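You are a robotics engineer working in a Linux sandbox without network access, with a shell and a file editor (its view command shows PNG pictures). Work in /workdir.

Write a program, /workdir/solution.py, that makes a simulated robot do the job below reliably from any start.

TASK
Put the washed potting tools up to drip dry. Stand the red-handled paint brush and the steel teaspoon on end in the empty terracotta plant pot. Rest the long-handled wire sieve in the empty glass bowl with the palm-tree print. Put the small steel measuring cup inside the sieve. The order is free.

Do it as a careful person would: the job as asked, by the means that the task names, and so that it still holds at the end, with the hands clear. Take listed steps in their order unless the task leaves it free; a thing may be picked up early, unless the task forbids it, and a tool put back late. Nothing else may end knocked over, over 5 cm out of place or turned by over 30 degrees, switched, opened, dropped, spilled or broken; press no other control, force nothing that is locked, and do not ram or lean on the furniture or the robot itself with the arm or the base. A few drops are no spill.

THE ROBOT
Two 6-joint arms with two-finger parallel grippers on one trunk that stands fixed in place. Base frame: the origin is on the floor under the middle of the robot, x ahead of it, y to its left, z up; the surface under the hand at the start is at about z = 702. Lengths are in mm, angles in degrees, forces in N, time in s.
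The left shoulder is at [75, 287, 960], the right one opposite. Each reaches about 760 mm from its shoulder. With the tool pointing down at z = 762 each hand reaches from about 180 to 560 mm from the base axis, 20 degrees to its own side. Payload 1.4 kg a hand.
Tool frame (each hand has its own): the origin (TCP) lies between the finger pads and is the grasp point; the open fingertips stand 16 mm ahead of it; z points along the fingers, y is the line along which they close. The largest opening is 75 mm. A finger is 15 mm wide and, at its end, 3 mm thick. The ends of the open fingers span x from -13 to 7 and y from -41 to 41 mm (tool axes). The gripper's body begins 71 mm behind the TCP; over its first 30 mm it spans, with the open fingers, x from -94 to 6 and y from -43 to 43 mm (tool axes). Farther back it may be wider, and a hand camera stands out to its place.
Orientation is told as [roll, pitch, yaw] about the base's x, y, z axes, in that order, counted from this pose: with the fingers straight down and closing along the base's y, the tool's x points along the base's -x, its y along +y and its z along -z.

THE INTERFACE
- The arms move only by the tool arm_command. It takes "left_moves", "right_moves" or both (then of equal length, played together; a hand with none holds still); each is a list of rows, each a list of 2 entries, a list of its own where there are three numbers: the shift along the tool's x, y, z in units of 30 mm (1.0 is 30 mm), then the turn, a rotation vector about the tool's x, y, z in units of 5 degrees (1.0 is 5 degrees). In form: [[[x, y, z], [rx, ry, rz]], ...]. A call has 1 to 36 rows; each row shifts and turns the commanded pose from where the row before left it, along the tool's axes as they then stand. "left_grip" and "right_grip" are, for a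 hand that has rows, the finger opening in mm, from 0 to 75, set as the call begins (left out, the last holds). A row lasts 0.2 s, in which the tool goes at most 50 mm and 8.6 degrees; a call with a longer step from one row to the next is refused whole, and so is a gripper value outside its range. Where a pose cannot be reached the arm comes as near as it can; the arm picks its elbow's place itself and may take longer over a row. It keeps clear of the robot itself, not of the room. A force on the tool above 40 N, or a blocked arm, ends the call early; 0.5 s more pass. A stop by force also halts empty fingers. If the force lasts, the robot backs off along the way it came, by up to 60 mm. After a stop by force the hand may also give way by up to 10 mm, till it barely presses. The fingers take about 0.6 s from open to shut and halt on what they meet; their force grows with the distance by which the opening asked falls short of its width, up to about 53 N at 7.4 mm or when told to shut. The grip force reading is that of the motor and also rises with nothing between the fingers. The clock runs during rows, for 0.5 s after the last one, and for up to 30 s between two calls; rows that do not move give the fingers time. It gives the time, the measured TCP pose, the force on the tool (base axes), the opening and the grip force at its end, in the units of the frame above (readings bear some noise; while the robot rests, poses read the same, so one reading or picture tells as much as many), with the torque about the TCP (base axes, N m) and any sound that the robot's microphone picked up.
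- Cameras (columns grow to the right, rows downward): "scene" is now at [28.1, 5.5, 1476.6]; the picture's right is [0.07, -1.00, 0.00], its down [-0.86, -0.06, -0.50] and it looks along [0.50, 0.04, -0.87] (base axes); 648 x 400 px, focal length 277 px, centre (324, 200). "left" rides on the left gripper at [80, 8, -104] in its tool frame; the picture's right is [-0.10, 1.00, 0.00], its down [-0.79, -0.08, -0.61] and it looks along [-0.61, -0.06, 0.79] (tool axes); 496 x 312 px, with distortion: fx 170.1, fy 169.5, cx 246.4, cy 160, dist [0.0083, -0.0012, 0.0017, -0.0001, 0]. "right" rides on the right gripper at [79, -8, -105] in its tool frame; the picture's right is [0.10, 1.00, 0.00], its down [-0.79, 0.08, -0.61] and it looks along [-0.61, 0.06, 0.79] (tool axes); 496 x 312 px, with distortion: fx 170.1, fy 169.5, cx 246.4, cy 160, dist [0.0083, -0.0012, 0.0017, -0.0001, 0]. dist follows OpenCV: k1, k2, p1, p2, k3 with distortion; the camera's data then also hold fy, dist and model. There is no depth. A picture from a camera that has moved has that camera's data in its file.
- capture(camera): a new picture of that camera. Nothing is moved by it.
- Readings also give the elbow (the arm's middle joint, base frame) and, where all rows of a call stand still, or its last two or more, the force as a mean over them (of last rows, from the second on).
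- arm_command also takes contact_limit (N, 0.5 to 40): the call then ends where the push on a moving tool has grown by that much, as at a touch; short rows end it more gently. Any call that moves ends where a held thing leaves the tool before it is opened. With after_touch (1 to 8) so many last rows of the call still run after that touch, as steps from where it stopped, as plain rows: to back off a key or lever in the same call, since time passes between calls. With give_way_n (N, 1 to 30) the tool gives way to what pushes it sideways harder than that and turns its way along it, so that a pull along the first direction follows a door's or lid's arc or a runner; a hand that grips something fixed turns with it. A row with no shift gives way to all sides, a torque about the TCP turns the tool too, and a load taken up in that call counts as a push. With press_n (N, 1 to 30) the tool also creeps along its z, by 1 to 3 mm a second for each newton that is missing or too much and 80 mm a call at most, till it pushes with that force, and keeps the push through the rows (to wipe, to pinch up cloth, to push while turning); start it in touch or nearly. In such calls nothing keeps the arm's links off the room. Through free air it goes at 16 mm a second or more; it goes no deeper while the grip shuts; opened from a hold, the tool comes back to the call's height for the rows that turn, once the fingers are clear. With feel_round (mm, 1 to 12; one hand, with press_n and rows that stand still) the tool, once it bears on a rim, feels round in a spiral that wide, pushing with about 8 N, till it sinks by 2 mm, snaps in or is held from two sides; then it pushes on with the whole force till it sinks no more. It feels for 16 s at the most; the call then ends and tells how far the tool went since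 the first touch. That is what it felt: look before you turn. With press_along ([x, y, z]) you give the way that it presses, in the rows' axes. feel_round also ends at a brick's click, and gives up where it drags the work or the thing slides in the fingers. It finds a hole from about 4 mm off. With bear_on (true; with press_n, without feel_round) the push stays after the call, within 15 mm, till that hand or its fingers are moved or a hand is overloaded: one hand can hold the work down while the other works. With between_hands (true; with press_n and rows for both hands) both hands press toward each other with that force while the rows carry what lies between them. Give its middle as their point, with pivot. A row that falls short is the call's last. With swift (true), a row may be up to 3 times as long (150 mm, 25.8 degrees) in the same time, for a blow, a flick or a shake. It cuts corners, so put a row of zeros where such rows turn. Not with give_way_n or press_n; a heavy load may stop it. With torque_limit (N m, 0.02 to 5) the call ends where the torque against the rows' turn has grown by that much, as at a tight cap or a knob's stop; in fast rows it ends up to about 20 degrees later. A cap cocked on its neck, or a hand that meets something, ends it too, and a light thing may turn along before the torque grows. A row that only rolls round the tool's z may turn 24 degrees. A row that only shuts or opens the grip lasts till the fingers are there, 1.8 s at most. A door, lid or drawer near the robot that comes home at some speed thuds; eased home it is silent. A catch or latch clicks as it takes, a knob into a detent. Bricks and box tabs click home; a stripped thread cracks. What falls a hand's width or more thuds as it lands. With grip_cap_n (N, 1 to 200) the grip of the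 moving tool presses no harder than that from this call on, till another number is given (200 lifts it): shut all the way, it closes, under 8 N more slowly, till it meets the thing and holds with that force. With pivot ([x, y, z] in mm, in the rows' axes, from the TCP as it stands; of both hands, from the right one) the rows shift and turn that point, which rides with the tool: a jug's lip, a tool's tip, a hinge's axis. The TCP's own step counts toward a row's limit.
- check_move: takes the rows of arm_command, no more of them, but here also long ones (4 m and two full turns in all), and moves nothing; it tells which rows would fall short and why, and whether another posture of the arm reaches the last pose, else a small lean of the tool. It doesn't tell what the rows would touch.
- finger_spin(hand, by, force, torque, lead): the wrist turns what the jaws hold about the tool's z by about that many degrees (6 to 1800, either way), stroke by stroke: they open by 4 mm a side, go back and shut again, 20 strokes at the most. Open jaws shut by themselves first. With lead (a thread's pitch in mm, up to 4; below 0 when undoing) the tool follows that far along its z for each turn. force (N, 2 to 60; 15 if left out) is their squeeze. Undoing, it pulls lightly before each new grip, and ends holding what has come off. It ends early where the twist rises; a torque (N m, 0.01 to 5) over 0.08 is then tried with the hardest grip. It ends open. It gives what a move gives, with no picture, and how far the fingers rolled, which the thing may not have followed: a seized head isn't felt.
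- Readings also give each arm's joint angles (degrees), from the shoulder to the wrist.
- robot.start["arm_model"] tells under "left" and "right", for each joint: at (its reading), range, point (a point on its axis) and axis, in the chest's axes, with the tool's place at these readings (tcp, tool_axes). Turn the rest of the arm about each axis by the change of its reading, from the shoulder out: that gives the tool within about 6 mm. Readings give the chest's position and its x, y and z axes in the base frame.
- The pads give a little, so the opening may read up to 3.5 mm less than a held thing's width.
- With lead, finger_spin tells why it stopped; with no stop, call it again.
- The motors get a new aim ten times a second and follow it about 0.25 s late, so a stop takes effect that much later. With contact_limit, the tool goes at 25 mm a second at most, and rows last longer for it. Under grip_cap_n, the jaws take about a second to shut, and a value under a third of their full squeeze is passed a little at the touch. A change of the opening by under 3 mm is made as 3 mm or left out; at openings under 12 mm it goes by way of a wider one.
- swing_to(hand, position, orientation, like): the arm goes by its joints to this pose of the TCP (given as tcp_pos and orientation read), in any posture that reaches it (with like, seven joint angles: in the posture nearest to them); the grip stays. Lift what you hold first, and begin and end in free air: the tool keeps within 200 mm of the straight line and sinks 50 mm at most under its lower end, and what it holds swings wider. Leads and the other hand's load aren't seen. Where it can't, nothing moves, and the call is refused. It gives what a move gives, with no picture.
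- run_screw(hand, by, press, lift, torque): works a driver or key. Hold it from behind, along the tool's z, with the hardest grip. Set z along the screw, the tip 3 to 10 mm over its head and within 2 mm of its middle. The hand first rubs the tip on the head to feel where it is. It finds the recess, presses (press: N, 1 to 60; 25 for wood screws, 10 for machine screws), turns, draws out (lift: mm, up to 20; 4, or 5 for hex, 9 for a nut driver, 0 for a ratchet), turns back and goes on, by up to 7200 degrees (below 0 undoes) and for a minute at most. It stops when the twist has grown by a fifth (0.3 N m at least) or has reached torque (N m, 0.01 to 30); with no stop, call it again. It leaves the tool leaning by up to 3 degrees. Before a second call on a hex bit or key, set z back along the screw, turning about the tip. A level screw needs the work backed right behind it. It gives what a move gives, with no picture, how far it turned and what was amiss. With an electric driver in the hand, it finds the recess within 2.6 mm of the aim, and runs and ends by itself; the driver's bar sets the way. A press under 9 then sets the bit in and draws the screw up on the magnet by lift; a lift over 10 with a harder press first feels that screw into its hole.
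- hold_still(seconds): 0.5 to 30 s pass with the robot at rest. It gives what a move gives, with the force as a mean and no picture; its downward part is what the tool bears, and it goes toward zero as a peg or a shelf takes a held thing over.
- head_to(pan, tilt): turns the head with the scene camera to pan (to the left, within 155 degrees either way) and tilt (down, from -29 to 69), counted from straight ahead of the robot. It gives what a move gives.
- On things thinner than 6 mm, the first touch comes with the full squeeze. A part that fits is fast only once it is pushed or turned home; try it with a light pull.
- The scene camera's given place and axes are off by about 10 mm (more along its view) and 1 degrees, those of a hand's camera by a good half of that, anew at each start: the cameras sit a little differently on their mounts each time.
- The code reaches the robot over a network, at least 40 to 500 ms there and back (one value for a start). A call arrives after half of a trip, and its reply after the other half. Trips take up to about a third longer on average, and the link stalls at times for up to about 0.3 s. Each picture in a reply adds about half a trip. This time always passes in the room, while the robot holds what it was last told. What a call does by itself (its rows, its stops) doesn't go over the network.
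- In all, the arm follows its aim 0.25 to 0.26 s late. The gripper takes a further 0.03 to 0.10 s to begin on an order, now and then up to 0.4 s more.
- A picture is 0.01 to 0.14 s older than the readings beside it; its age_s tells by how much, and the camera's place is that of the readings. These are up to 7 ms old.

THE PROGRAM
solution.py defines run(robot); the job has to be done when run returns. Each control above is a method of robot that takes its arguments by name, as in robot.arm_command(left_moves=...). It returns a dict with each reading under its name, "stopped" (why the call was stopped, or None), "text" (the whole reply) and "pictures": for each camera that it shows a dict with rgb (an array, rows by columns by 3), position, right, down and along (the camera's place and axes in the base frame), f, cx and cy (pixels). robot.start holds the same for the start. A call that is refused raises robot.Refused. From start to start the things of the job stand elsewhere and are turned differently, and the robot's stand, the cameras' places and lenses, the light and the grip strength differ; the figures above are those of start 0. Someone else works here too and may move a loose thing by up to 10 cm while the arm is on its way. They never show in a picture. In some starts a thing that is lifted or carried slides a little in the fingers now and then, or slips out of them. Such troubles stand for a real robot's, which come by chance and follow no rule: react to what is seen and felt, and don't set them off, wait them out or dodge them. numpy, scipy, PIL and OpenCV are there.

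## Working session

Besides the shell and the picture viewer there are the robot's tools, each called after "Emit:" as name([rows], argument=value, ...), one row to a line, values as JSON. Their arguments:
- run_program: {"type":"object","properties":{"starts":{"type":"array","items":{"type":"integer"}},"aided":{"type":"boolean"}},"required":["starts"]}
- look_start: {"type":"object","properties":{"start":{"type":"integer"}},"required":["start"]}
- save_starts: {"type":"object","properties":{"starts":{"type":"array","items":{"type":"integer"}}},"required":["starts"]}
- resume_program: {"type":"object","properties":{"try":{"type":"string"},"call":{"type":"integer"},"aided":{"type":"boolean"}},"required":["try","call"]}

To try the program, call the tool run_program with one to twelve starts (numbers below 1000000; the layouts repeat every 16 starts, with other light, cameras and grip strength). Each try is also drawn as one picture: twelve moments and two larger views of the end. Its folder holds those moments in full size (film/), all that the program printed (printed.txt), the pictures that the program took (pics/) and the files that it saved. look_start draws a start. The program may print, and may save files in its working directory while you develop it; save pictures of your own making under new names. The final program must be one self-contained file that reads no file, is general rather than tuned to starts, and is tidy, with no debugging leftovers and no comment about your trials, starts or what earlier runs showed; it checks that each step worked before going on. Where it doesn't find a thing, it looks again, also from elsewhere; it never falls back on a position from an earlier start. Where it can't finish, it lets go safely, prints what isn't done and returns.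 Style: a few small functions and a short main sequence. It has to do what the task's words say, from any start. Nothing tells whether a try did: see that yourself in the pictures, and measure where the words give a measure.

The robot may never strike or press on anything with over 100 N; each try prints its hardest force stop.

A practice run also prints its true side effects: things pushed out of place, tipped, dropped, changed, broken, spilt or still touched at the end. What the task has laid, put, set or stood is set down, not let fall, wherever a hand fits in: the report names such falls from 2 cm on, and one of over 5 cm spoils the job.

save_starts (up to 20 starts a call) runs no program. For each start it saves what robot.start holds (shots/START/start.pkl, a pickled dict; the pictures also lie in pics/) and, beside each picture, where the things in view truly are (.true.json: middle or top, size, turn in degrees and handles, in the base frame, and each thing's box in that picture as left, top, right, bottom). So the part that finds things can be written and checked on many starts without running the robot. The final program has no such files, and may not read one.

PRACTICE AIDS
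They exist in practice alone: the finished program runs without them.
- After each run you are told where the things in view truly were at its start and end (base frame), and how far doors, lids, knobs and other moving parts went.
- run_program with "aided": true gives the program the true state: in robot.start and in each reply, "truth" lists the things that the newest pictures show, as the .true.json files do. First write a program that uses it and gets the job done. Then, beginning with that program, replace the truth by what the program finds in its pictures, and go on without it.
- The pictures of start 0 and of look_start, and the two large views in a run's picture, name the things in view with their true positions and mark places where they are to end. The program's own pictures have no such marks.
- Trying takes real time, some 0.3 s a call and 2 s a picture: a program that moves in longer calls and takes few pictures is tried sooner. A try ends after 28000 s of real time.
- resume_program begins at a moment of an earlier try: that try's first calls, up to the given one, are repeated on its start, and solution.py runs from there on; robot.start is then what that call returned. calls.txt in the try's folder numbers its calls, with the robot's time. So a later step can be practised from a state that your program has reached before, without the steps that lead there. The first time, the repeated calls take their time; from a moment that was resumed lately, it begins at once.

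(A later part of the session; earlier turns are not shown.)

Emit:
run_program(starts=[16,17,18,19,20,21,22,23,24,25,26,27], aided=true)

```text
start 16: the program ran to its end; ended at 91 s after 33 calls; force stops 0; side effects: none; picture: runs/004_start16/film.png
truly, at the start (base frame, mm): paint brush middle [303.0, -252.0, 710.0], turned -88.0 degrees; clay plant pot middle [480.0, -293.0, 759.0], turned -70.0 degrees; teaspoon middle [378.0, -4.0, 709.0], turned 84.0 degrees; sieve middle [388.0, 296.0, 748.0], turned 99.0 degrees; medium palm-print bowl middle [520.0, -50.0, 742.0], turned -90.0 degrees; measuring cup middle [272.0, -10.0, 728.0], turned 68.0 degrees; left table drawer middle [405.0, 107.0, 597.0], slid to 0.0 (shut 0.0, open 300.0)
truly, at the end (base frame, mm): paint brush middle [303.0, -252.0, 710.0], turned -88.0 degrees; clay plant pot middle [480.0, -293.0, 759.0], turned -70.0 degrees; teaspoon middle [378.0, -4.0, 709.0], turned 84.0 degrees; sieve middle [388.0, 296.0, 748.0], turned 99.0 degrees; medium palm-print bowl middle [520.0, -50.0, 742.0], turned -90.0 degrees; measuring cup middle [272.0, -10.0, 728.0], turned 68.0 degrees; flour scoop middle [270.0, -550.0, 723.0], turned -90.0 degrees; wooden spoon middle [370.0, -550.0, 710.0], turned -90.0 degrees; small nursery pot middle [280.0, -780.0, 744.0], turned -90.0 degrees; kitchen scale tare button middle [499.0, -580.0, 721.0], slid to -0.0 (shut 0.0, open 2.0); plain glass tumbler middle [565.0, 425.0, 745.0], turned -20.0 degrees; right table drawer middle [405.0, -488.0, 597.0], slid to 0.0 (shut 0.0, open 300.0)
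truly, parts that move: left table drawer slides from 0 (shut) to 300 (open) mm: 0 at the start, 0 to 0 on the way, 0 at the end; kitchen scale tare button slides from 0 (shut) to 2 (open) mm: -0 at the start, -0 to -0 on the way, -0 at the end; right table drawer slides from 0 (shut) to 300 (open) mm: 0 at the start, 0 to 0 on the way, 0 at the end

start 17: the program ran to its end; ended at 82 s after 33 calls; force stops 0; side effects: none; picture: runs/004_start17/film.png
truly, at the start (base frame, mm): paint brush middle [340.0, -254.0, 710.0], turned 110.0 degrees; clay plant pot middle [497.0, -283.0, 759.0], turned 5.0 degrees; teaspoon middle [447.0, -49.0, 709.0], turned 85.0 degrees; sieve middle [389.0, 197.0, 748.0], turned -171.0 degrees; medium palm-print bowl middle [570.0, -50.0, 742.0], turned -90.0 degrees; measuring cup middle [302.0, -24.0, 728.0], turned -83.0 degrees; left table drawer middle [455.0, 107.0, 597.0], slid to 0.0 (shut 0.0, open 300.0)
truly, at the end (base frame, mm): paint brush middle [340.0, -254.0, 710.0], turned 110.0 degrees; clay plant pot middle [497.0, -283.0, 759.0], turned 5.0 degrees; teaspoon middle [447.0, -49.0, 709.0], turned 85.0 degrees; sieve middle [389.0, 197.0, 748.0], turned -171.0 degrees; medium palm-print bowl middle [570.0, -50.0, 742.0], turned -90.0 degrees; measuring cup middle [302.0, -24.0, 728.0], turned -83.0 degrees; flour scoop middle [320.0, -550.0, 723.0], turned -90.0 degrees; wooden spoon middle [420.0, -550.0, 710.0], turned -90.0 degrees; small nursery pot middle [330.0, -780.0, 744.0], turned -90.0 degrees
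truly, parts that move: left table drawer slides from 0 (shut) to 300 (open) mm: 0 at the start, 0 to 0 on the way, 0 at the end; right table drawer slides from 0 (shut) to 300 (open) mm: 0 at the start, 0 to 0 on the way, 0 at the end; kitchen scale tare button slides from 0 (shut) to 2 (open) mm: -0 at the start, -0 to -0 on the way, -0 at the end

start 18: the program ran to its end; ended at 92 s after 33 calls; force stops 0; side effects: none; picture: runs/004_start18/film.png
truly, at the start (base frame, mm): paint brush middle [271.0, -174.0, 710.0], turned 95.0 degrees; clay plant pot middle [470.0, -159.0, 759.0], turned 115.0 degrees; teaspoon middle [375.0, 99.0, 709.0], turned 92.0 degrees; sieve middle [450.0, 280.0, 748.0], turned 0.0 degrees; medium palm-print bowl middle [520.0, 50.0, 742.0], turned -90.0 degrees; measuring cup middle [280.0, 58.0, 728.0], turned -90.0 degrees
truly, at the end (base frame, mm): paint brush middle [271.0, -174.0, 710.0], turned 95.0 degrees; clay plant pot middle [470.0, -159.0, 759.0], turned 115.0 degrees; teaspoon middle [375.0, 99.0, 709.0], turned 92.0 degrees; sieve middle [450.0, 280.0, 748.0], turned 0.0 degrees; medium palm-print bowl middle [520.0, 50.0, 742.0], turned -90.0 degrees; measuring cup middle [280.0, 58.0, 728.0], turned -90.0 degrees; flour scoop middle [270.0, -450.0, 723.0], turned -90.0 degrees; wooden spoon middle [370.0, -450.0, 710.0], turned -90.0 degrees; small nursery pot middle [280.0, -680.0, 744.0], turned -90.0 degrees; kitchen scale tare button middle [499.0, -480.0, 721.0], slid to -0.0 (shut 0.0, open 2.0); measuring jug middle [550.0, -650.0, 774.0], turned -70.0 degrees; plain glass tumbler middle [565.0, 525.0, 745.0], turned -20.0 degrees
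truly, parts that move: kitchen scale tare button slides from 0 (shut) to 2 (open) mm: -0 at the start, -0 to -0 on the way, -0 at the end; right table drawer slides from 0 (shut) to 300 (open) mm: 0 at the start, 0 to 0 on the way, 0 at the end; left table drawer slides from 0 (shut) to 300 (open) mm: 0 at the start, 0 to 0 on the way, 0 at the end

start 19: the program ran to its end; ended at 83 s after 33 calls; force stops 0; side effects: none; picture: runs/004_start19/film.png
truly, at the start (base frame, mm): paint brush middle [368.0, -189.0, 710.0], turned -121.0 degrees; clay plant pot middle [559.0, -240.0, 759.0], turned -162.0 degrees; teaspoon middle [470.0, 20.0, 709.0], turned -90.0 degrees; sieve middle [468.0, 224.0, 748.0], turned -1.0 degrees; medium palm-print bowl middle [620.0, 0.0, 742.0], turned -90.0 degrees; measuring cup middle [341.0, 34.0, 728.0], turned -85.0 degrees
truly, at the end (base frame, mm): paint brush middle [368.0, -189.0, 710.0], turned -121.0 degrees; clay plant pot middle [559.0, -240.0, 759.0], turned -162.0 degrees; teaspoon middle [470.0, 20.0, 709.0], turned -90.0 degrees; sieve middle [468.0, 224.0, 748.0], turned -1.0 degrees; medium palm-print bowl middle [620.0, 0.0, 742.0], turned -90.0 degrees; measuring cup middle [341.0, 34.0, 728.0], turned -85.0 degrees; flour scoop middle [370.0, -500.0, 723.0], turned -90.0 degrees; wooden spoon middle [470.0, -500.0, 710.0], turned -90.0 degrees; small nursery pot middle [380.0, -730.0, 744.0], turned -90.0 degrees
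truly, parts that move: right table drawer slides from 0 (shut) to 300 (open) mm: 0 at the start, 0 to 0 on the way, 0 at the end; kitchen scale tare button slides from 0 (shut) to 2 (open) mm: -0 at the start, -0 to -0 on the way, -0 at the end; left table drawer slides from 0 (shut) to 300 (open) mm: 0 at the start, 0 to 0 on the way, 0 at the end

start 20: the program ran to its end; ended at 88 s after 33 calls; force stops 0; side effects: none; picture: runs/004_start20/film.png
truly, at the start (base frame, mm): paint brush middle [340.0, -209.0, 710.0], turned -63.0 degrees; clay plant pot middle [527.0, -208.0, 759.0], turned -143.0 degrees; teaspoon middle [430.0, 33.0, 709.0], turned 81.0 degrees; sieve middle [500.0, 230.0, 748.0], turned 0.0 degrees; medium palm-print bowl middle [570.0, 0.0, 742.0], turned -90.0 degrees; measuring cup middle [304.0, 27.0, 728.0], turned -70.0 degrees; left table drawer middle [455.0, 157.0, 597.0], slid to 0.0 (shut 0.0, open 300.0)
truly, at the end (base frame, mm): paint brush middle [340.0, -209.0, 710.0], turned -63.0 degrees; clay plant pot middle [527.0, -208.0, 759.0], turned -143.0 degrees; teaspoon middle [430.0, 33.0, 709.0], turned 81.0 degrees; sieve middle [500.0, 230.0, 748.0], turned 0.0 degrees; medium palm-print bowl middle [570.0, 0.0, 742.0], turned -90.0 degrees; measuring cup middle [304.0, 27.0, 728.0], turned -70.0 degrees; flour scoop middle [320.0, -500.0, 723.0], turned -90.0 degrees; wooden spoon middle [420.0, -500.0, 710.0], turned -90.0 degrees; small nursery pot middle [330.0, -730.0, 744.0], turned -90.0 degrees; kitchen scale tare button middle [549.0, -530.0, 721.0], slid to -0.0 (shut 0.0, open 2.0)
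truly, parts that move: left table drawer slides from 0 (shut) to 300 (open) mm: 0 at the start, 0 to 0 on the way, 0 at the end; kitchen scale tare button slides from 0 (shut) to 2 (open) mm: -0 at the start, -0 to -0 on the way, -0 at the end; right table drawer slides from 0 (shut) to 300 (open) mm: 0 at the start, 0 to 0 on the way, 0 at the end

start 21: the program ran to its end; ended at 81 s after 33 calls; force stops 0; side effects: none; picture: runs/004_start21/film.png
truly, at the start (base frame, mm): paint brush middle [433.0, -215.0, 710.0], turned -103.0 degrees; clay plant pot middle [646.0, -289.0, 759.0], turned -172.0 degrees; teaspoon middle [519.0, -17.0, 709.0], turned 103.0 degrees; sieve middle [504.0, 245.0, 748.0], turned -5.0 degrees; medium palm-print bowl middle [670.0, 0.0, 742.0], turned -90.0 degrees; measuring cup middle [389.0, 17.0, 728.0], turned -85.0 degrees; flour scoop middle [420.0, -500.0, 723.0], turned -90.0 degrees; wooden spoon middle [520.0, -500.0, 710.0], turned -90.0 degrees; small nursery pot middle [430.0, -730.0, 744.0], turned -90.0 degrees
truly, at the end (base frame, mm): paint brush middle [433.0, -215.0, 710.0], turned -103.0 degrees; clay plant pot middle [646.0, -289.0, 759.0], turned -172.0 degrees; teaspoon middle [519.0, -17.0, 709.0], turned 103.0 degrees; sieve middle [504.0, 245.0, 748.0], turned -5.0 degrees; medium palm-print bowl middle [670.0, 0.0, 742.0], turned -90.0 degrees; measuring cup middle [389.0, 17.0, 728.0], turned -85.0 degrees; flour scoop middle [420.0, -500.0, 723.0], turned -90.0 degrees; wooden spoon middle [520.0, -500.0, 710.0], turned -90.0 degrees; small nursery pot middle [430.0, -730.0, 744.0], turned -90.0 degrees
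truly, parts that move: right table drawer slides from 0 (shut) to 300 (open) mm: 0 at the start, 0 to 0 on the way, 0 at the end; kitchen scale tare button slides from 0 (shut) to 2 (open) mm: -0 at the start, -0 to -0 on the way, -0 at the end; left table drawer slides from 0 (shut) to 300 (open) mm: 0 at the start, 0 to 0 on the way, 0 at the end

start 22: the program ran to its end; ended at 90 s after 33 calls; force stops 0; side effects: none; picture: runs/004_start22/film.png
truly, at the start (base frame, mm): paint brush middle [370.0, -180.0, 710.0], turned -90.0 degrees; clay plant pot middle [528.0, -222.0, 759.0], turned -41.0 degrees; teaspoon middle [420.0, 20.0, 709.0], turned -90.0 degrees; sieve middle [500.0, 230.0, 748.0], turned 0.0 degrees; medium palm-print bowl middle [570.0, 0.0, 742.0], turned -90.0 degrees; measuring cup middle [310.0, 39.0, 728.0], turned -67.0 degrees; left table drawer middle [455.0, 157.0, 597.0], slid to 0.0 (shut 0.0, open 300.0)
truly, at the end (base frame, mm): paint brush middle [370.0, -180.0, 710.0], turned -90.0 degrees; clay plant pot middle [528.0, -222.0, 759.0], turned -41.0 degrees; teaspoon middle [420.0, 20.0, 709.0], turned -90.0 degrees; sieve middle [500.0, 230.0, 748.0], turned 0.0 degrees; medium palm-print bowl middle [570.0, 0.0, 742.0], turned -90.0 degrees; measuring cup middle [310.0, 39.0, 728.0], turned -67.0 degrees; flour scoop middle [320.0, -500.0, 723.0], turned -90.0 degrees; wooden spoon middle [420.0, -500.0, 710.0], turned -90.0 degrees; small nursery pot middle [330.0, -730.0, 744.0], turned -90.0 degrees; kitchen scale tare button middle [549.0, -530.0, 721.0], slid to -0.0 (shut 0.0, open 2.0)
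truly, parts that move: left table drawer slides from 0 (shut) to 300 (open) mm: 0 at the start, 0 to 0 on the way, 0 at the end; kitchen scale tare button slides from 0 (shut) to 2 (open) mm: -0 at the start, -0 to -0 on the way, -0 at the end; right table drawer slides from 0 (shut) to 300 (open) mm: 0 at the start, 0 to 0 on the way, 0 at the end

start 23: the program ran to its end; ended at 82 s after 33 calls; force stops 0; side effects: none; picture: runs/004_start23/film.png
truly, at the start (base frame, mm): paint brush middle [356.0, -296.0, 710.0], turned -102.0 degrees; clay plant pot middle [509.0, -294.0, 759.0], turned -70.0 degrees; teaspoon middle [468.0, 4.0, 709.0], turned 103.0 degrees; sieve middle [459.0, 188.0, 748.0], turned -176.0 degrees; medium palm-print bowl middle [620.0, -50.0, 742.0], turned -90.0 degrees; measuring cup middle [380.0, -42.0, 728.0], turned -90.0 degrees
truly, at the end (base frame, mm): paint brush middle [356.0, -296.0, 710.0], turned -102.0 degrees; clay plant pot middle [509.0, -294.0, 759.0], turned -70.0 degrees; teaspoon middle [468.0, 4.0, 709.0], turned 103.0 degrees; sieve middle [459.0, 188.0, 748.0], turned -176.0 degrees; medium palm-print bowl middle [620.0, -50.0, 742.0], turned -90.0 degrees; measuring cup middle [380.0, -42.0, 728.0], turned -90.0 degrees; flour scoop middle [370.0, -550.0, 723.0], turned -90.0 degrees; wooden spoon middle [470.0, -550.0, 710.0], turned -90.0 degrees; small nursery pot middle [380.0, -780.0, 744.0], turned -90.0 degrees
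truly, parts that move: right table drawer slides from 0 (shut) to 300 (open) mm: 0 at the start, 0 to 0 on the way, 0 at the end; kitchen scale tare button slides from 0 (shut) to 2 (open) mm: -0 at the start, -0 to -0 on the way, -0 at the end; left table drawer slides from 0 (shut) to 300 (open) mm: 0 at the start, 0 to 0 on the way, 0 at the end

start 24: the program ran to its end; ended at 79 s after 33 calls; force stops 0; side effects: none; picture: runs/004_start24/film.png
truly, at the start (base frame, mm): paint brush middle [457.0, -206.0, 710.0], turned 79.0 degrees; clay plant pot middle [603.0, -231.0, 759.0], turned -128.0 degrees; teaspoon middle [520.0, 43.0, 709.0], turned 82.0 degrees; sieve middle [505.0, 259.0, 748.0], turned -13.0 degrees; medium palm-print bowl middle [670.0, 0.0, 742.0], turned -90.0 degrees; measuring cup middle [430.0, 8.0, 728.0], turned -90.0 degrees; flour scoop middle [420.0, -500.0, 723.0], turned -90.0 degrees; wooden spoon middle [520.0, -500.0, 710.0], turned -90.0 degrees; small nursery pot middle [430.0, -730.0, 744.0], turned -90.0 degrees
truly, at the end (base frame, mm): paint brush middle [457.0, -206.0, 710.0], turned 79.0 degrees; clay plant pot middle [603.0, -231.0, 759.0], turned -128.0 degrees; teaspoon middle [520.0, 43.0, 709.0], turned 82.0 degrees; sieve middle [505.0, 259.0, 748.0], turned -13.0 degrees; medium palm-print bowl middle [670.0, 0.0, 742.0], turned -90.0 degrees; measuring cup middle [430.0, 8.0, 728.0], turned -90.0 degrees; flour scoop middle [420.0, -500.0, 723.0], turned -90.0 degrees; small nursery pot middle [430.0, -730.0, 744.0], turned -90.0 degrees; wooden spoon middle [520.0, -500.0, 710.0], turned -90.0 degrees
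truly, parts that move: right table drawer slides from 0 (shut) to 300 (open) mm: 0 at the start, 0 to 0 on the way, 0 at the end; kitchen scale tare button slides from 0 (shut) to 2 (open) mm: -0 at the start, -0 to -0 on the way, -0 at the end; left table drawer slides from 0 (shut) to 300 (open) mm: 0 at the start, 0 to 0 on the way, 0 at the end

start 25: the program ran to its end; ended at 83 s after 33 calls; force stops 0; side effects: none; picture: runs/004_start25/film.png
truly, at the start (base frame, mm): paint brush middle [369.0, -221.0, 710.0], turned -101.0 degrees; clay plant pot middle [526.0, -188.0, 759.0], turned -20.0 degrees; teaspoon middle [409.0, 19.0, 709.0], turned 82.0 degrees; sieve middle [500.0, 230.0, 748.0], turned 0.0 degrees; medium palm-print bowl middle [570.0, 0.0, 742.0], turned -90.0 degrees; measuring cup middle [330.0, 8.0, 728.0], turned -90.0 degrees; left table drawer middle [455.0, 157.0, 597.0], slid to 0.0 (shut 0.0, open 300.0)
truly, at the end (base frame, mm): paint brush middle [369.0, -221.0, 710.0], turned -101.0 degrees; clay plant pot middle [526.0, -188.0, 759.0], turned -20.0 degrees; teaspoon middle [409.0, 19.0, 709.0], turned 82.0 degrees; sieve middle [500.0, 230.0, 748.0], turned 0.0 degrees; medium palm-print bowl middle [570.0, 0.0, 742.0], turned -90.0 degrees; measuring cup middle [330.0, 8.0, 728.0], turned -90.0 degrees; flour scoop middle [320.0, -500.0, 723.0], turned -90.0 degrees; wooden spoon middle [420.0, -500.0, 710.0], turned -90.0 degrees; small nursery pot middle [330.0, -730.0, 744.0], turned -90.0 degrees; kitchen scale tare button middle [549.0, -530.0, 721.0], slid to -0.0 (shut 0.0, open 2.0)
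truly, parts that move: left table drawer slides from 0 (shut) to 300 (open) mm: 0 at the start, 0 to 0 on the way, 0 at the end; kitchen scale tare button slides from 0 (shut) to 2 (open) mm: -0 at the start, -0 to -0 on the way, -0 at the end; right table drawer slides from 0 (shut) to 300 (open) mm: 0 at the start, 0 to 0 on the way, 0 at the end

start 26: the program ran to its end; ended at 85 s after 33 calls; force stops 0; side effects: none; picture: runs/004_start26/film.png
truly, at the start (base frame, mm): paint brush middle [343.0, -230.0, 710.0], turned -93.0 degrees; clay plant pot middle [548.0, -229.0, 759.0], turned 123.0 degrees; teaspoon middle [486.0, 1.0, 709.0], turned -82.0 degrees; sieve middle [550.0, 230.0, 748.0], turned 0.0 degrees; medium palm-print bowl middle [620.0, 0.0, 742.0], turned -90.0 degrees; measuring cup middle [380.0, 8.0, 728.0], turned -90.0 degrees
truly, at the end (base frame, mm): paint brush middle [343.0, -230.0, 710.0], turned -93.0 degrees; clay plant pot middle [582.0, -148.0, 759.0], turned 120.0 degrees; teaspoon middle [486.0, 1.0, 709.0], turned -82.0 degrees; sieve middle [550.0, 230.0, 748.0], turned 0.0 degrees; medium palm-print bowl middle [620.0, 0.0, 742.0], turned -90.0 degrees; measuring cup middle [380.0, 8.0, 728.0], turned -90.0 degrees; flour scoop middle [370.0, -500.0, 723.0], turned -90.0 degrees; wooden spoon middle [470.0, -500.0, 710.0], turned -90.0 degrees; small nursery pot middle [380.0, -730.0, 744.0], turned -90.0 degrees
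truly, parts that move: right table drawer slides from 0 (shut) to 300 (open) mm: 0 at the start, 0 to 0 on the way, 0 at the end; kitchen scale tare button slides from 0 (shut) to 2 (open) mm: -0 at the start, -0 to -0 on the way, -0 at the end; left table drawer slides from 0 (shut) to 300 (open) mm: 0 at the start, 0 to 0 on the way, 0 at the end

start 27: the program ran to its end; ended at 90 s after 33 calls; force stops 0; side effects: none; picture: runs/004_start27/film.png
truly, at the start (base frame, mm): paint brush middle [333.0, -210.0, 710.0], turned 99.0 degrees; clay plant pot middle [484.0, -273.0, 759.0], turned 5.0 degrees; teaspoon middle [371.0, 65.0, 709.0], turned 78.0 degrees; sieve middle [367.0, 334.0, 748.0], turned -91.0 degrees; medium palm-print bowl middle [520.0, 0.0, 742.0], turned -90.0 degrees; measuring cup middle [280.0, 8.0, 728.0], turned -90.0 degrees; left table drawer middle [405.0, 157.0, 597.0], slid to 0.0 (shut 0.0, open 300.0)
truly, at the end (base frame, mm): paint brush middle [333.0, -210.0, 710.0], turned 99.0 degrees; clay plant pot middle [484.0, -273.0, 759.0], turned 5.0 degrees; teaspoon middle [371.0, 65.0, 709.0], turned 78.0 degrees; sieve middle [367.0, 334.0, 748.0], turned -91.0 degrees; medium palm-print bowl middle [520.0, 0.0, 742.0], turned -90.0 degrees; measuring cup middle [280.0, 8.0, 728.0], turned -90.0 degrees; flour scoop middle [270.0, -500.0, 723.0], turned -90.0 degrees; wooden spoon middle [370.0, -500.0, 710.0], turned -90.0 degrees; small nursery pot middle [280.0, -730.0, 744.0], turned -90.0 degrees; plain glass tumbler middle [565.0, 475.0, 745.0], turned -20.0 degrees
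truly, parts that move: left table drawer slides from 0 (shut) to 300 (open) mm: 0 at the start, 0 to 0 on the way, 0 at the end; kitchen scale tare button slides from 0 (shut) to 2 (open) mm: -0 at the start, -0 to -0 on the way, -0 at the end; right table drawer slides from 0 (shut) to 300 (open) mm: 0 at the start, 0 to 0 on the way, 0 at the end
```

```bash
cd /workdir && ls -la . src dev && cat src/a_base.py
```

```text
.:
total 56
drwxr-xr-x  8 agent agent  4096 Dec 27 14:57 .
drwxr-xr-x 22 root  root   4096 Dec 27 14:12 ..
drwxr-xr-x  2 agent agent  4096 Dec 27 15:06 dev
drwxr-xr-x  2 agent agent  4096 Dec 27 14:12 pics
drwxr-xr-x 17 agent agent  4096 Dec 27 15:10 runs
drwxr-xr-x 18 agent agent  4096 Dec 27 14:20 shots
-rw-r--r--  1 agent agent   349 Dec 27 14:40 show_truth.py
-rw-r--r--  1 agent agent 17100 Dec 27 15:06 solution.py
drwxr-xr-x  2 agent agent  4096 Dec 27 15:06 src
drwxr-xr-x  3 agent agent  4096 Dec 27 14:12 start0

dev:
total 60
drwxr-xr-x 2 agent agent 4096 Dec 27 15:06 .
drwxr-xr-x 8 agent agent 4096 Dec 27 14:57 ..
-rw-r--r-- 1 agent agent 3790 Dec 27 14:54 ba.py
-rw-r--r-- 1 agent agent  397 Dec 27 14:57 cal2.py
-rw-r--r-- 1 agent agent 1312 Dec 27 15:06 collect.py
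-rw-r--r-- 1 agent agent 2263 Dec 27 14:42 explore1.py
-rw-r--r-- 1 agent agent 3530 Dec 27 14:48 explore2.py
-rw-r--r-- 1 agent agent 1680 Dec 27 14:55 fitmodel.py
-rw-r--r-- 1 agent agent 1842 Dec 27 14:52 geo.py
-rw-r--r-- 1 agent agent 1539 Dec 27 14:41 kin.py
-rw-r--r-- 1 agent agent  738 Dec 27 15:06 load2.py
-rw-r--r-- 1 agent agent 2637 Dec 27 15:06 old_a.py
-rw-r--r-- 1 agent agent 5745 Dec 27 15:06 old_b.py
-rw-r--r-- 1 agent agent  754 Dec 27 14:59 view_obj.py

src:
total 32
drwxr-xr-x 2 agent agent 4096 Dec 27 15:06 .
drwxr-xr-x 8 agent agent 4096 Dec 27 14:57 ..
-rw-r--r-- 1 agent agent 5051 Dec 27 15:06 a_base.py
-rw-r--r-- 1 agent agent 6335 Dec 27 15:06 b_cam.py
-rw-r--r-- 1 agent agent 4402 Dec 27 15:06 d_arm.py
"""Puts the potting tools up to dry: brush and teaspoon on end in the plant pot, the sieve in
the palm-print bowl and the measuring cup in the sieve.

Lengths are in mm and angles in degrees.  Poses are 4 x 4 matrices, mostly stacks of them."""
import itertools

import cv2
import numpy as np
from scipy.optimize import least_squares, minimize
from scipy.spatial import cKDTree
from scipy.spatial.transform import Rotation

TABLE = 702.0
SIDE = {"left": 1, "right": -1}
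X, Y, Z = np.eye(3)
DOWN = np.diag([-1.0, 1.0, -1.0, 1.0])  # the tool with its fingers straight down


# ------------------------------------------------------------------ geometry

def pose(shift=(0, 0, 0), turn=(0, 0, 0)):
    """The pose with this shift and this rotation vector."""
    shift, turn = np.broadcast_arrays(shift, np.radians(turn))
    T = np.tile(np.eye(4), shift.shape[:-1] + (1, 1))
    T[..., :3, :3] = Rotation.from_rotvec(turn.reshape(-1, 3).copy()).as_matrix().reshape(turn.shape + (3,))
    T[..., :3, 3] = shift
    return T


def turned(axis, angle):
    return pose(turn=np.multiply.outer(angle, axis))


def raised(T, height):
    return pose(np.multiply.outer(height, Z)) @ T


def framed(origin, axes):
    T = pose(origin)
    T[:3, :3] = Rotation.from_matrix(np.transpose(axes)).as_matrix()
    return T


def inverse(T):
    return np.linalg.inv(T)


def place(T):
    return T[..., :3, 3]


def turn_of(T):
    turn = Rotation.from_matrix(T[..., :3, :3].reshape(-1, 3, 3)).as_rotvec(degrees=True)
    return turn.reshape(T.shape[:-2] + (3,))


def moved(T, points):
    return points @ np.swapaxes(T[..., :3, :3], -1, -2) + T[..., None, :3, 3]


def heading(v):
    return np.degrees(np.arctan2(v[..., 1], v[..., 0]))


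def length(v):
    return np.linalg.norm(v, axis=-1)


def combinations(*values):
    """One array for each list of values, together running through all their combinations."""
    return np.array(list(itertools.product(*values)), float).T


def strung(corners, step):
    """Evenly spaced rows along the straight lines through the given rows."""
    corners = np.array(corners, float)
    run = np.r_[0, np.cumsum(length(np.diff(corners, axis=0)))]
    along = np.linspace(0, run[-1], int(run[-1] / step) + 2)
    return np.transpose([np.interp(along, run, column) for column in corners.T])


def ring(radius, z, count):
    angle = np.linspace(0, 2 * np.pi, count, endpoint=False)
    return np.c_[radius * np.cos(angle), radius * np.sin(angle), np.full(count, z)]


class Linkage:
    """The kinematics of one arm, with the errors of its readings."""
    JOINTS = [0, 1, 3, 4, 5, 6]

    def __init__(self, start, hand):
        model, chest = start["arm_model"][hand], framed(start["chest position"], start["chest axes"])
        self.at, self.range, points, axes = (
            np.array(model[key], float)[self.JOINTS] for key in ("at", "range", "point", "axis"))
        self.points = moved(chest, points)
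        self.axes = axes @ chest[:3, :3].T / length(axes)[:, None]
        self.tool = chest @ framed(model["tcp"], model["tool_axes"])
        self.errors = np.zeros(15)  # joint zeros, shift of the base, the camera on its mount

    def frames(self, q):
        steps = pose(self.points) @ pose(turn=(q - self.at)[..., None] * self.axes) @ pose(-self.points)
        return np.stack(list(itertools.accumulate(np.moveaxis(steps, -3, 0), np.matmul)), -3)

    def read(self, q):
        """The tool's pose as the robot reads it."""
        return self.frames(q)[..., -1, :, :] @ self.tool

    def true(self, q):
        """The tool's pose as it really is."""
        return pose(self.errors[6:9]) @ self.read(q + self.errors[:6])

    def joints(self, q):
        """Where the joints are, and their axes."""
        frames = pose(self.errors[6:9]) @ self.frames(q + self.errors[:6])
        turn = frames[..., :3, :3]
        return (turn @ self.points[..., None])[..., 0] + place(frames), (turn @ self.axes[..., None])[..., 0]

    def bearing(self, spot):
        return heading(spot - self.points[0])

    def solve(self, goal):
        """Joint angles for true tool poses, and how many degrees each posture has to spare
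        (below zero where the pose is out of reach)."""
        q = np.tile([0.0, 30, 90, 40, 90, 0], goal.shape[:-2] + (1,))
        q[..., 0] = self.bearing(place(goal)) * self.axes[0, 2]
        for _ in range(20):
            tool, (points, axes) = self.true(q), self.joints(q)
            miss = np.concatenate([place(goal) - place(tool), 4 * turn_of(goal @ inverse(tool))], -1)
            effect = np.concatenate([np.radians(np.cross(axes, place(tool)[..., None, :] - points)), 4 * axes], -1)
            step = np.linalg.solve(effect @ np.swapaxes(effect, -1, -2) + 0.05 * np.eye(6), effect @ miss[..., None])
            q = np.clip(q + np.clip(step[..., 0], -20, 20), *self.range.T)
        spare = np.minimum(q - self.range[:, 0], self.range[:, 1] - q).min(-1)
        stretch = (q[..., 2] - 25) / 2
        return q, np.where(length(miss) < 1, np.minimum(spare, stretch), -1)
```

```bash
cd /workdir && cat src/b_cam.py src/d_arm.py dev/collect.py
```

```text
# ------------------------------------------------------------------ cameras

class View:
    """One picture, with the pose of its camera and the posture of the arm that carries it."""

    def __init__(self, picture, hand=None, q=None):
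        self.rgb, self.hand, self.q = np.asarray(picture["rgb"]), hand, q
        self.given = framed(picture["position"], [picture["right"], picture["down"], picture["along"]])
        self.pose = self.given
        self.focal = np.array([picture["f"], picture.get("fy", picture["f"])])
        self.centre = np.array([picture["cx"], picture["cy"]]) - 0.5
        self.dist = np.array(picture.get("dist", np.zeros(5)), float)
        self.open = np.ones(self.rgb.shape[:2], np.float32)  # 0 where the robot hides the table

    def local(self, points):
        return (points - place(self.pose)) @ self.pose[:3, :3]

    def pixels(self, points):
        local = self.local(points)
        x, y = (np.clip(local[..., i] / np.maximum(local[..., 2], 1), -2, 2) for i in (0, 1))
        k1, k2, p1, p2, _ = self.dist
        r = x * x + y * y
        swell = 1 + k1 * r + k2 * r * r + 2 * p1 * y + 2 * p2 * x
        return np.stack([x * swell + p2 * r, y * swell + p1 * r], -1) * self.focal + self.centre

    def sample(self, image, points):
        """The image's values where a two-dimensional array of points appears."""
        return cv2.remap(image, self.pixels(points).astype(np.float32), None, cv2.INTER_LINEAR)

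    def hide(self, points):
        """Marks what lies behind the convex body with these points as not seen."""
        if self.local(points)[:, 2].min() > 20:
            hull = cv2.convexHull(self.pixels(points).round().astype(np.int32))
            cv2.fillConvexPoly(self.open, hull, 0)
            cv2.polylines(self.open, [hull], True, 0, 4)


def table_grid(step, low=(150, -600), high=(850, 600)):
    x, y = np.meshgrid(*(np.arange(a, b, step) for a, b in zip(low, high)), indexing="ij")
    return np.stack([x, y, np.full(x.shape, TABLE)], -1)


def blur(image, sigma):
    return cv2.GaussianBlur(image, (0, 0), sigma)


def tints(view, sigma):
    """Red over green and green over blue as logarithms, and where they could be wood's."""
    red, green, blue = np.moveaxis(np.log(blur(view.rgb.astype(np.float32), sigma) + 6), -1, 0)
    warm, yellow = red - green, green - blue
    return warm, yellow, (warm > 0.08) & (yellow > 0.7 * warm) & (red > np.log(50)) & (view.open > 0)


def grain(view, grid):
    """The wood grain as from straight above, and where it is seen well."""
    wood = cv2.erode(tints(view, 1.2)[2].astype(np.float32), np.ones((5, 5)), borderValue=0)
    offset = grid - place(view.pose)
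    steep = length(offset[..., :2]) < 1.3 * -offset[..., 2]
    seen = ((view.sample(wood, grid) > 0.99) & steep).astype(np.float32)
    light = view.sample(np.log(view.rgb.sum(2, dtype=np.float32) + 10), grid) * seen
    fine, coarse = (blur(light, sigma) / (blur(seen, sigma) + 1e-4) for sigma in (0.8, 5))
    return np.clip(fine - coarse, -0.08, 0.08) * seen, seen


def grain_matches(views, reach, step=1.5, half=18):
    """Patches of grain found in two views: the views' numbers and the directions of sight."""
    grid = table_grid(step)
    maps, seen = zip(*(grain(view, grid) for view in views))
    full = [cv2.blur(s, (2 * half + 1,) * 2) > 0.85 for s in seen]
    far, found = half + int(reach / step), []
    for i, j in itertools.combinations(range(len(views)), 2):
        for r, c in np.argwhere((full[i] & full[j])[far:-far:half, far:-far:half]) * half + far:
            score = cv2.matchTemplate(maps[j][r - far:r + far + 1, c - far:c + far + 1],
                                      maps[i][r - half:r + half + 1, c - half:c + half + 1], cv2.TM_CCOEFF_NORMED)
            a, b = np.unravel_index(score.argmax(), score.shape)
            if score[a, b] > 0.5 and 0 < min(a, b) and max(a, b) < len(score) - 1:
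                peak = [(s[0] - s[2]) / (2 * (s[0] - 2 * s[1] + s[2]) - 1e-9)
                        for s in (score[a - 1:a + 2, b], score[a, b - 1:b + 2])]
                shift = np.r_[np.add([a, b], peak) - (far - half), 0] * step
                found.append(([i, j], [views[i].local(grid[r, c]), views[j].local(grid[r, c] + shift)]))
    return np.array([f[0] for f in found], int).reshape(-1, 2), np.reshape([f[1] for f in found], (-1, 2, 3))


def hand_camera(link, q, given):
    """The true pose of a hand's camera."""
    return link.true(q) @ inverse(link.read(q)) @ given @ pose(link.errors[9:12], link.errors[12:])


def calibrate(views, links):
    """Finds the errors of both arms and of the head camera (the first view) that make the wood
    grain agree in all views.  Gives the head camera's correction and each view's good matches."""
    arm_spread = [1.5, 1.5, 1.5, 3, 2, 2, 8, 8, 8, 4, 4, 4, 0.5, 0.5, 0.5]
    play = [[1.2] * 3 + [0.3] * 3 if view.hand else [8] * 3 + [0.8] * 3 for view in views]
    spread = np.r_[arm_spread, arm_spread, np.ravel(play)]
    given = np.array([view.given for view in views])

    def cameras(x):
        errors, poses = x * spread, given.copy()
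        for hand, own in zip(links, errors[:30].reshape(2, 15)):
            links[hand].errors = own
            its = [i for i, view in enumerate(views) if view.hand == hand]
            poses[its] = hand_camera(links[hand], np.reshape([views[i].q for i in its], (-1, 6)), given[its])
        own = errors[30:].reshape(-1, 6)
        return poses @ pose(own[:, :3], own[:, 3:])

    def gaps(x):
        poses = cameras(x)[pairs]
        eye, way = place(poses), np.einsum("nkij,nkj->nki", poses[..., :3, :3], sights)
        spots = eye[..., :2] + way[..., :2] * (TABLE - eye[..., 2:]) / way[..., 2:]
        return (spots[:, 0] - spots[:, 1]) * [1, 0.5]  # the grain runs along y and tells less there

    def misfit(x):
        gap = gaps(x)
        return np.r_[(gap / np.hypot(1, length(gap) / (reach / 5))[:, None]).ravel(), x]

    x = np.zeros(len(spread))
    for reach in (40, 15, 6):
        pairs, sights = grain_matches(views, reach)
        x = least_squares(misfit, x, max_nfev=10, ftol=1e-4).x
        for view, T in zip(views, cameras(x)):
            view.pose = T
    good = pairs[length(gaps(x)) < 1]
    return inverse(given[0]) @ views[0].pose, np.bincount(good.ravel(), minlength=len(views))


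# ------------------------------------------------------------------ arms

def block(x, y, z):
    return combinations(x, y, z).T


def gripper(opening):
    """The gripper's convex parts, each by its two end faces, in the tool's frame."""
    half = opening / 2
    fingers = [np.r_[block((-13, 7), (s * half, s * (half + 3)), (16,)),
                     block((-82, 7), (s * half, s * (half + 27)), (-60,))] for s in (1, -1)]
    others = [((-94, 6), (-48, 48), (-62, -101)), ((-76, -12), (-32, 32), (-101, -200)),
              ((-12, 70), (-10, 10), (-100, -125)), ((66, 98), (-22, 22), (-95, -128))]
    return fingers + [np.r_[block(x, y, z[:1]), block(x, y, z[1:])] for x, y, z in others]


def gripper_skin(opening):
    """Points on the gripper's edges."""
    edges = [(a, b) for a, b in itertools.combinations(range(8), 2) if a ^ b in (1, 2, 4)]
    return np.concatenate([strung(part[[a, b]], 9) for part in gripper(opening) for a, b in edges])


class Stopped(Exception):
    """A step did not work; the text says why."""


class Arm:
    """Moves one arm through joint postures and keeps track of where it is and was sent."""

    def __init__(self, robot, hand):
        self.robot, self.hand, self.link = robot, hand, Linkage(robot.start, hand)
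        self.note(robot.start)
        self.sent = self.q

    def note(self, reply):
        self.q = np.array(reply[self.hand + "_joint angles"])[Linkage.JOINTS]
        self.width = reply[self.hand + "_gripper_width"]

    def tool(self):
        return self.link.true(self.q)

    def command(self, rows, **options):
        reply = self.robot.arm_command(**{self.hand + "_moves": rows.tolist()}, **options)
        self.note(reply)
        if reply["stopped"]:
            self.sent = self.q
        return reply["stopped"]

    def follow(self, postures, pace=1.0, **options):
        """Goes through the postures, easing in and out.  Gives the reason if it is stopped."""
        path = strung(np.vstack([self.sent, postures]), 0.1)
        tools = self.link.read(path)
        steps = inverse(tools[:-1]) @ tools[1:]
        effort = np.r_[0, np.cumsum(np.maximum(length(place(steps)) / 30, length(turn_of(steps)) / 6))] / pace
        clock = np.linspace(0, 1, int(effort[-1] * 1.3) + 3)
        path = path[np.searchsorted(effort, effort[-1] * (clock - 0.045 * np.sin(2 * np.pi * clock)) - 1e-9)]
        tools = self.link.read(path)
        steps = inverse(tools[:-1]) @ tools[1:]
        rows = np.stack([place(steps) / 30, turn_of(steps) / 5], 1)
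        self.sent = np.atleast_2d(postures)[-1]
        for first in range(0, len(rows), 36):
            stopped = self.command(rows[first:first + 36], **options)
            if stopped:
                return stopped
        return None

    def grip(self, opening, **options):
        return self.command(np.zeros((3, 2, 3)), **{self.hand + "_grip": opening}, **options)

    def bodies(self):
        """The convex parts of the arm, as far as they can hide things from a camera."""
        points = self.link.joints(self.q)[0]
        ball = np.r_[ring(55, 0, 8), ring(35, 45, 4), ring(35, -45, 4)]
        links = [np.r_[points[i] + ball, points[j] + ball] for i, j in ((1, 2), (2, 3), (3, 4), (4, 5))]
        return [moved(self.tool(), part) for part in gripper(self.width)] + links

    def look(self):
        view = View(self.robot.capture(camera=self.hand)["pictures"][self.hand], self.hand, self.q)
        view.pose = hand_camera(self.link, self.q, view.given)
        for part in self.bodies()[:3]:
            view.hide(part)
        view.open[int(0.76 * len(view.open)):] = 0
        return view

    def rest_posture(self):
        return np.array([-50.0, 0, 100, 80, 90, 0])

    def lookout(self, spot, roll, lean, cant):
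        """A posture well over the things from which the hand's camera sees the spot."""
        side = SIDE[self.hand]
        tool = (turned(Z, self.link.bearing(spot)) @ turned(X, side * cant) @ turned(Y, -lean)
                @ DOWN @ turned(Z, side * roll))
        eye, sight = moved(tool, np.array([[80, 0, -104], [-0.22, 0, 1]]))
        tool[:3, 3] = spot - eye + sight * (TABLE + 190 + eye[2] - spot[2]) / sight[2]
        outward = np.r_[(place(tool) - self.link.points[0])[:2], 0]
        tool[:3, 3] += outward * (np.clip(length(outward), 230, 440 + 2 * lean) / length(outward) - 1)
        return self.link.solve(tool)[0]
import pickle,time
LOOKOUTS = {"right": [("brush", 60, 0, -10), ("pot", 0, 28, 0), ("pot", -70, 15, 10), ("spoon", -60, 15, -12), ("spoon", 20, 28, 12), ("cup", 75, 5, 5)],
            "left": [("sieve", 70, 5, -10), ("sieve", 0, 25, 10), ("sieve", -75, 10, 0), ("bowl", -40, 25, -12), ("spoon", 30, 20, 12), ("cup", 75, 0, -5)]}
NAMES={'brush':'paint brush','pot':'clay plant pot','spoon':'teaspoon','cup':'measuring cup','sieve':'sieve','bowl':'medium palm-print bowl'}
def run(robot):
    arms={h:Arm(robot,h) for h in SIDE}; out=[]
    def scene():
        r=robot.capture(camera='scene'); v=View(r['pictures']['scene'])
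        for a in arms.values():
            for b in a.bodies(): v.hide(b)
        return v,r['truth']
    for a in arms.values(): a.follow(a.rest_posture())
    robot.head_to(pan=0,tilt=57)
    v,truth=scene(); out.append((vars(v),truth)); T={t['name']:np.array(t['centre']) for t in truth}
    for h,L in LOOKOUTS.items():
        a=arms[h]
        for n,*how in L:
            s=a.follow(a.lookout(T[NAMES[n]],*how))
            if s: print('stopped',s)
            out.append((vars(a.look()),None))
        s=a.follow(a.rest_posture())
    v,truth=scene(); out.append((vars(v),truth))
    pickle.dump((out,{k:v for k,v in robot.start.items() if k!='pictures'}),open('log.pkl','wb'))
```

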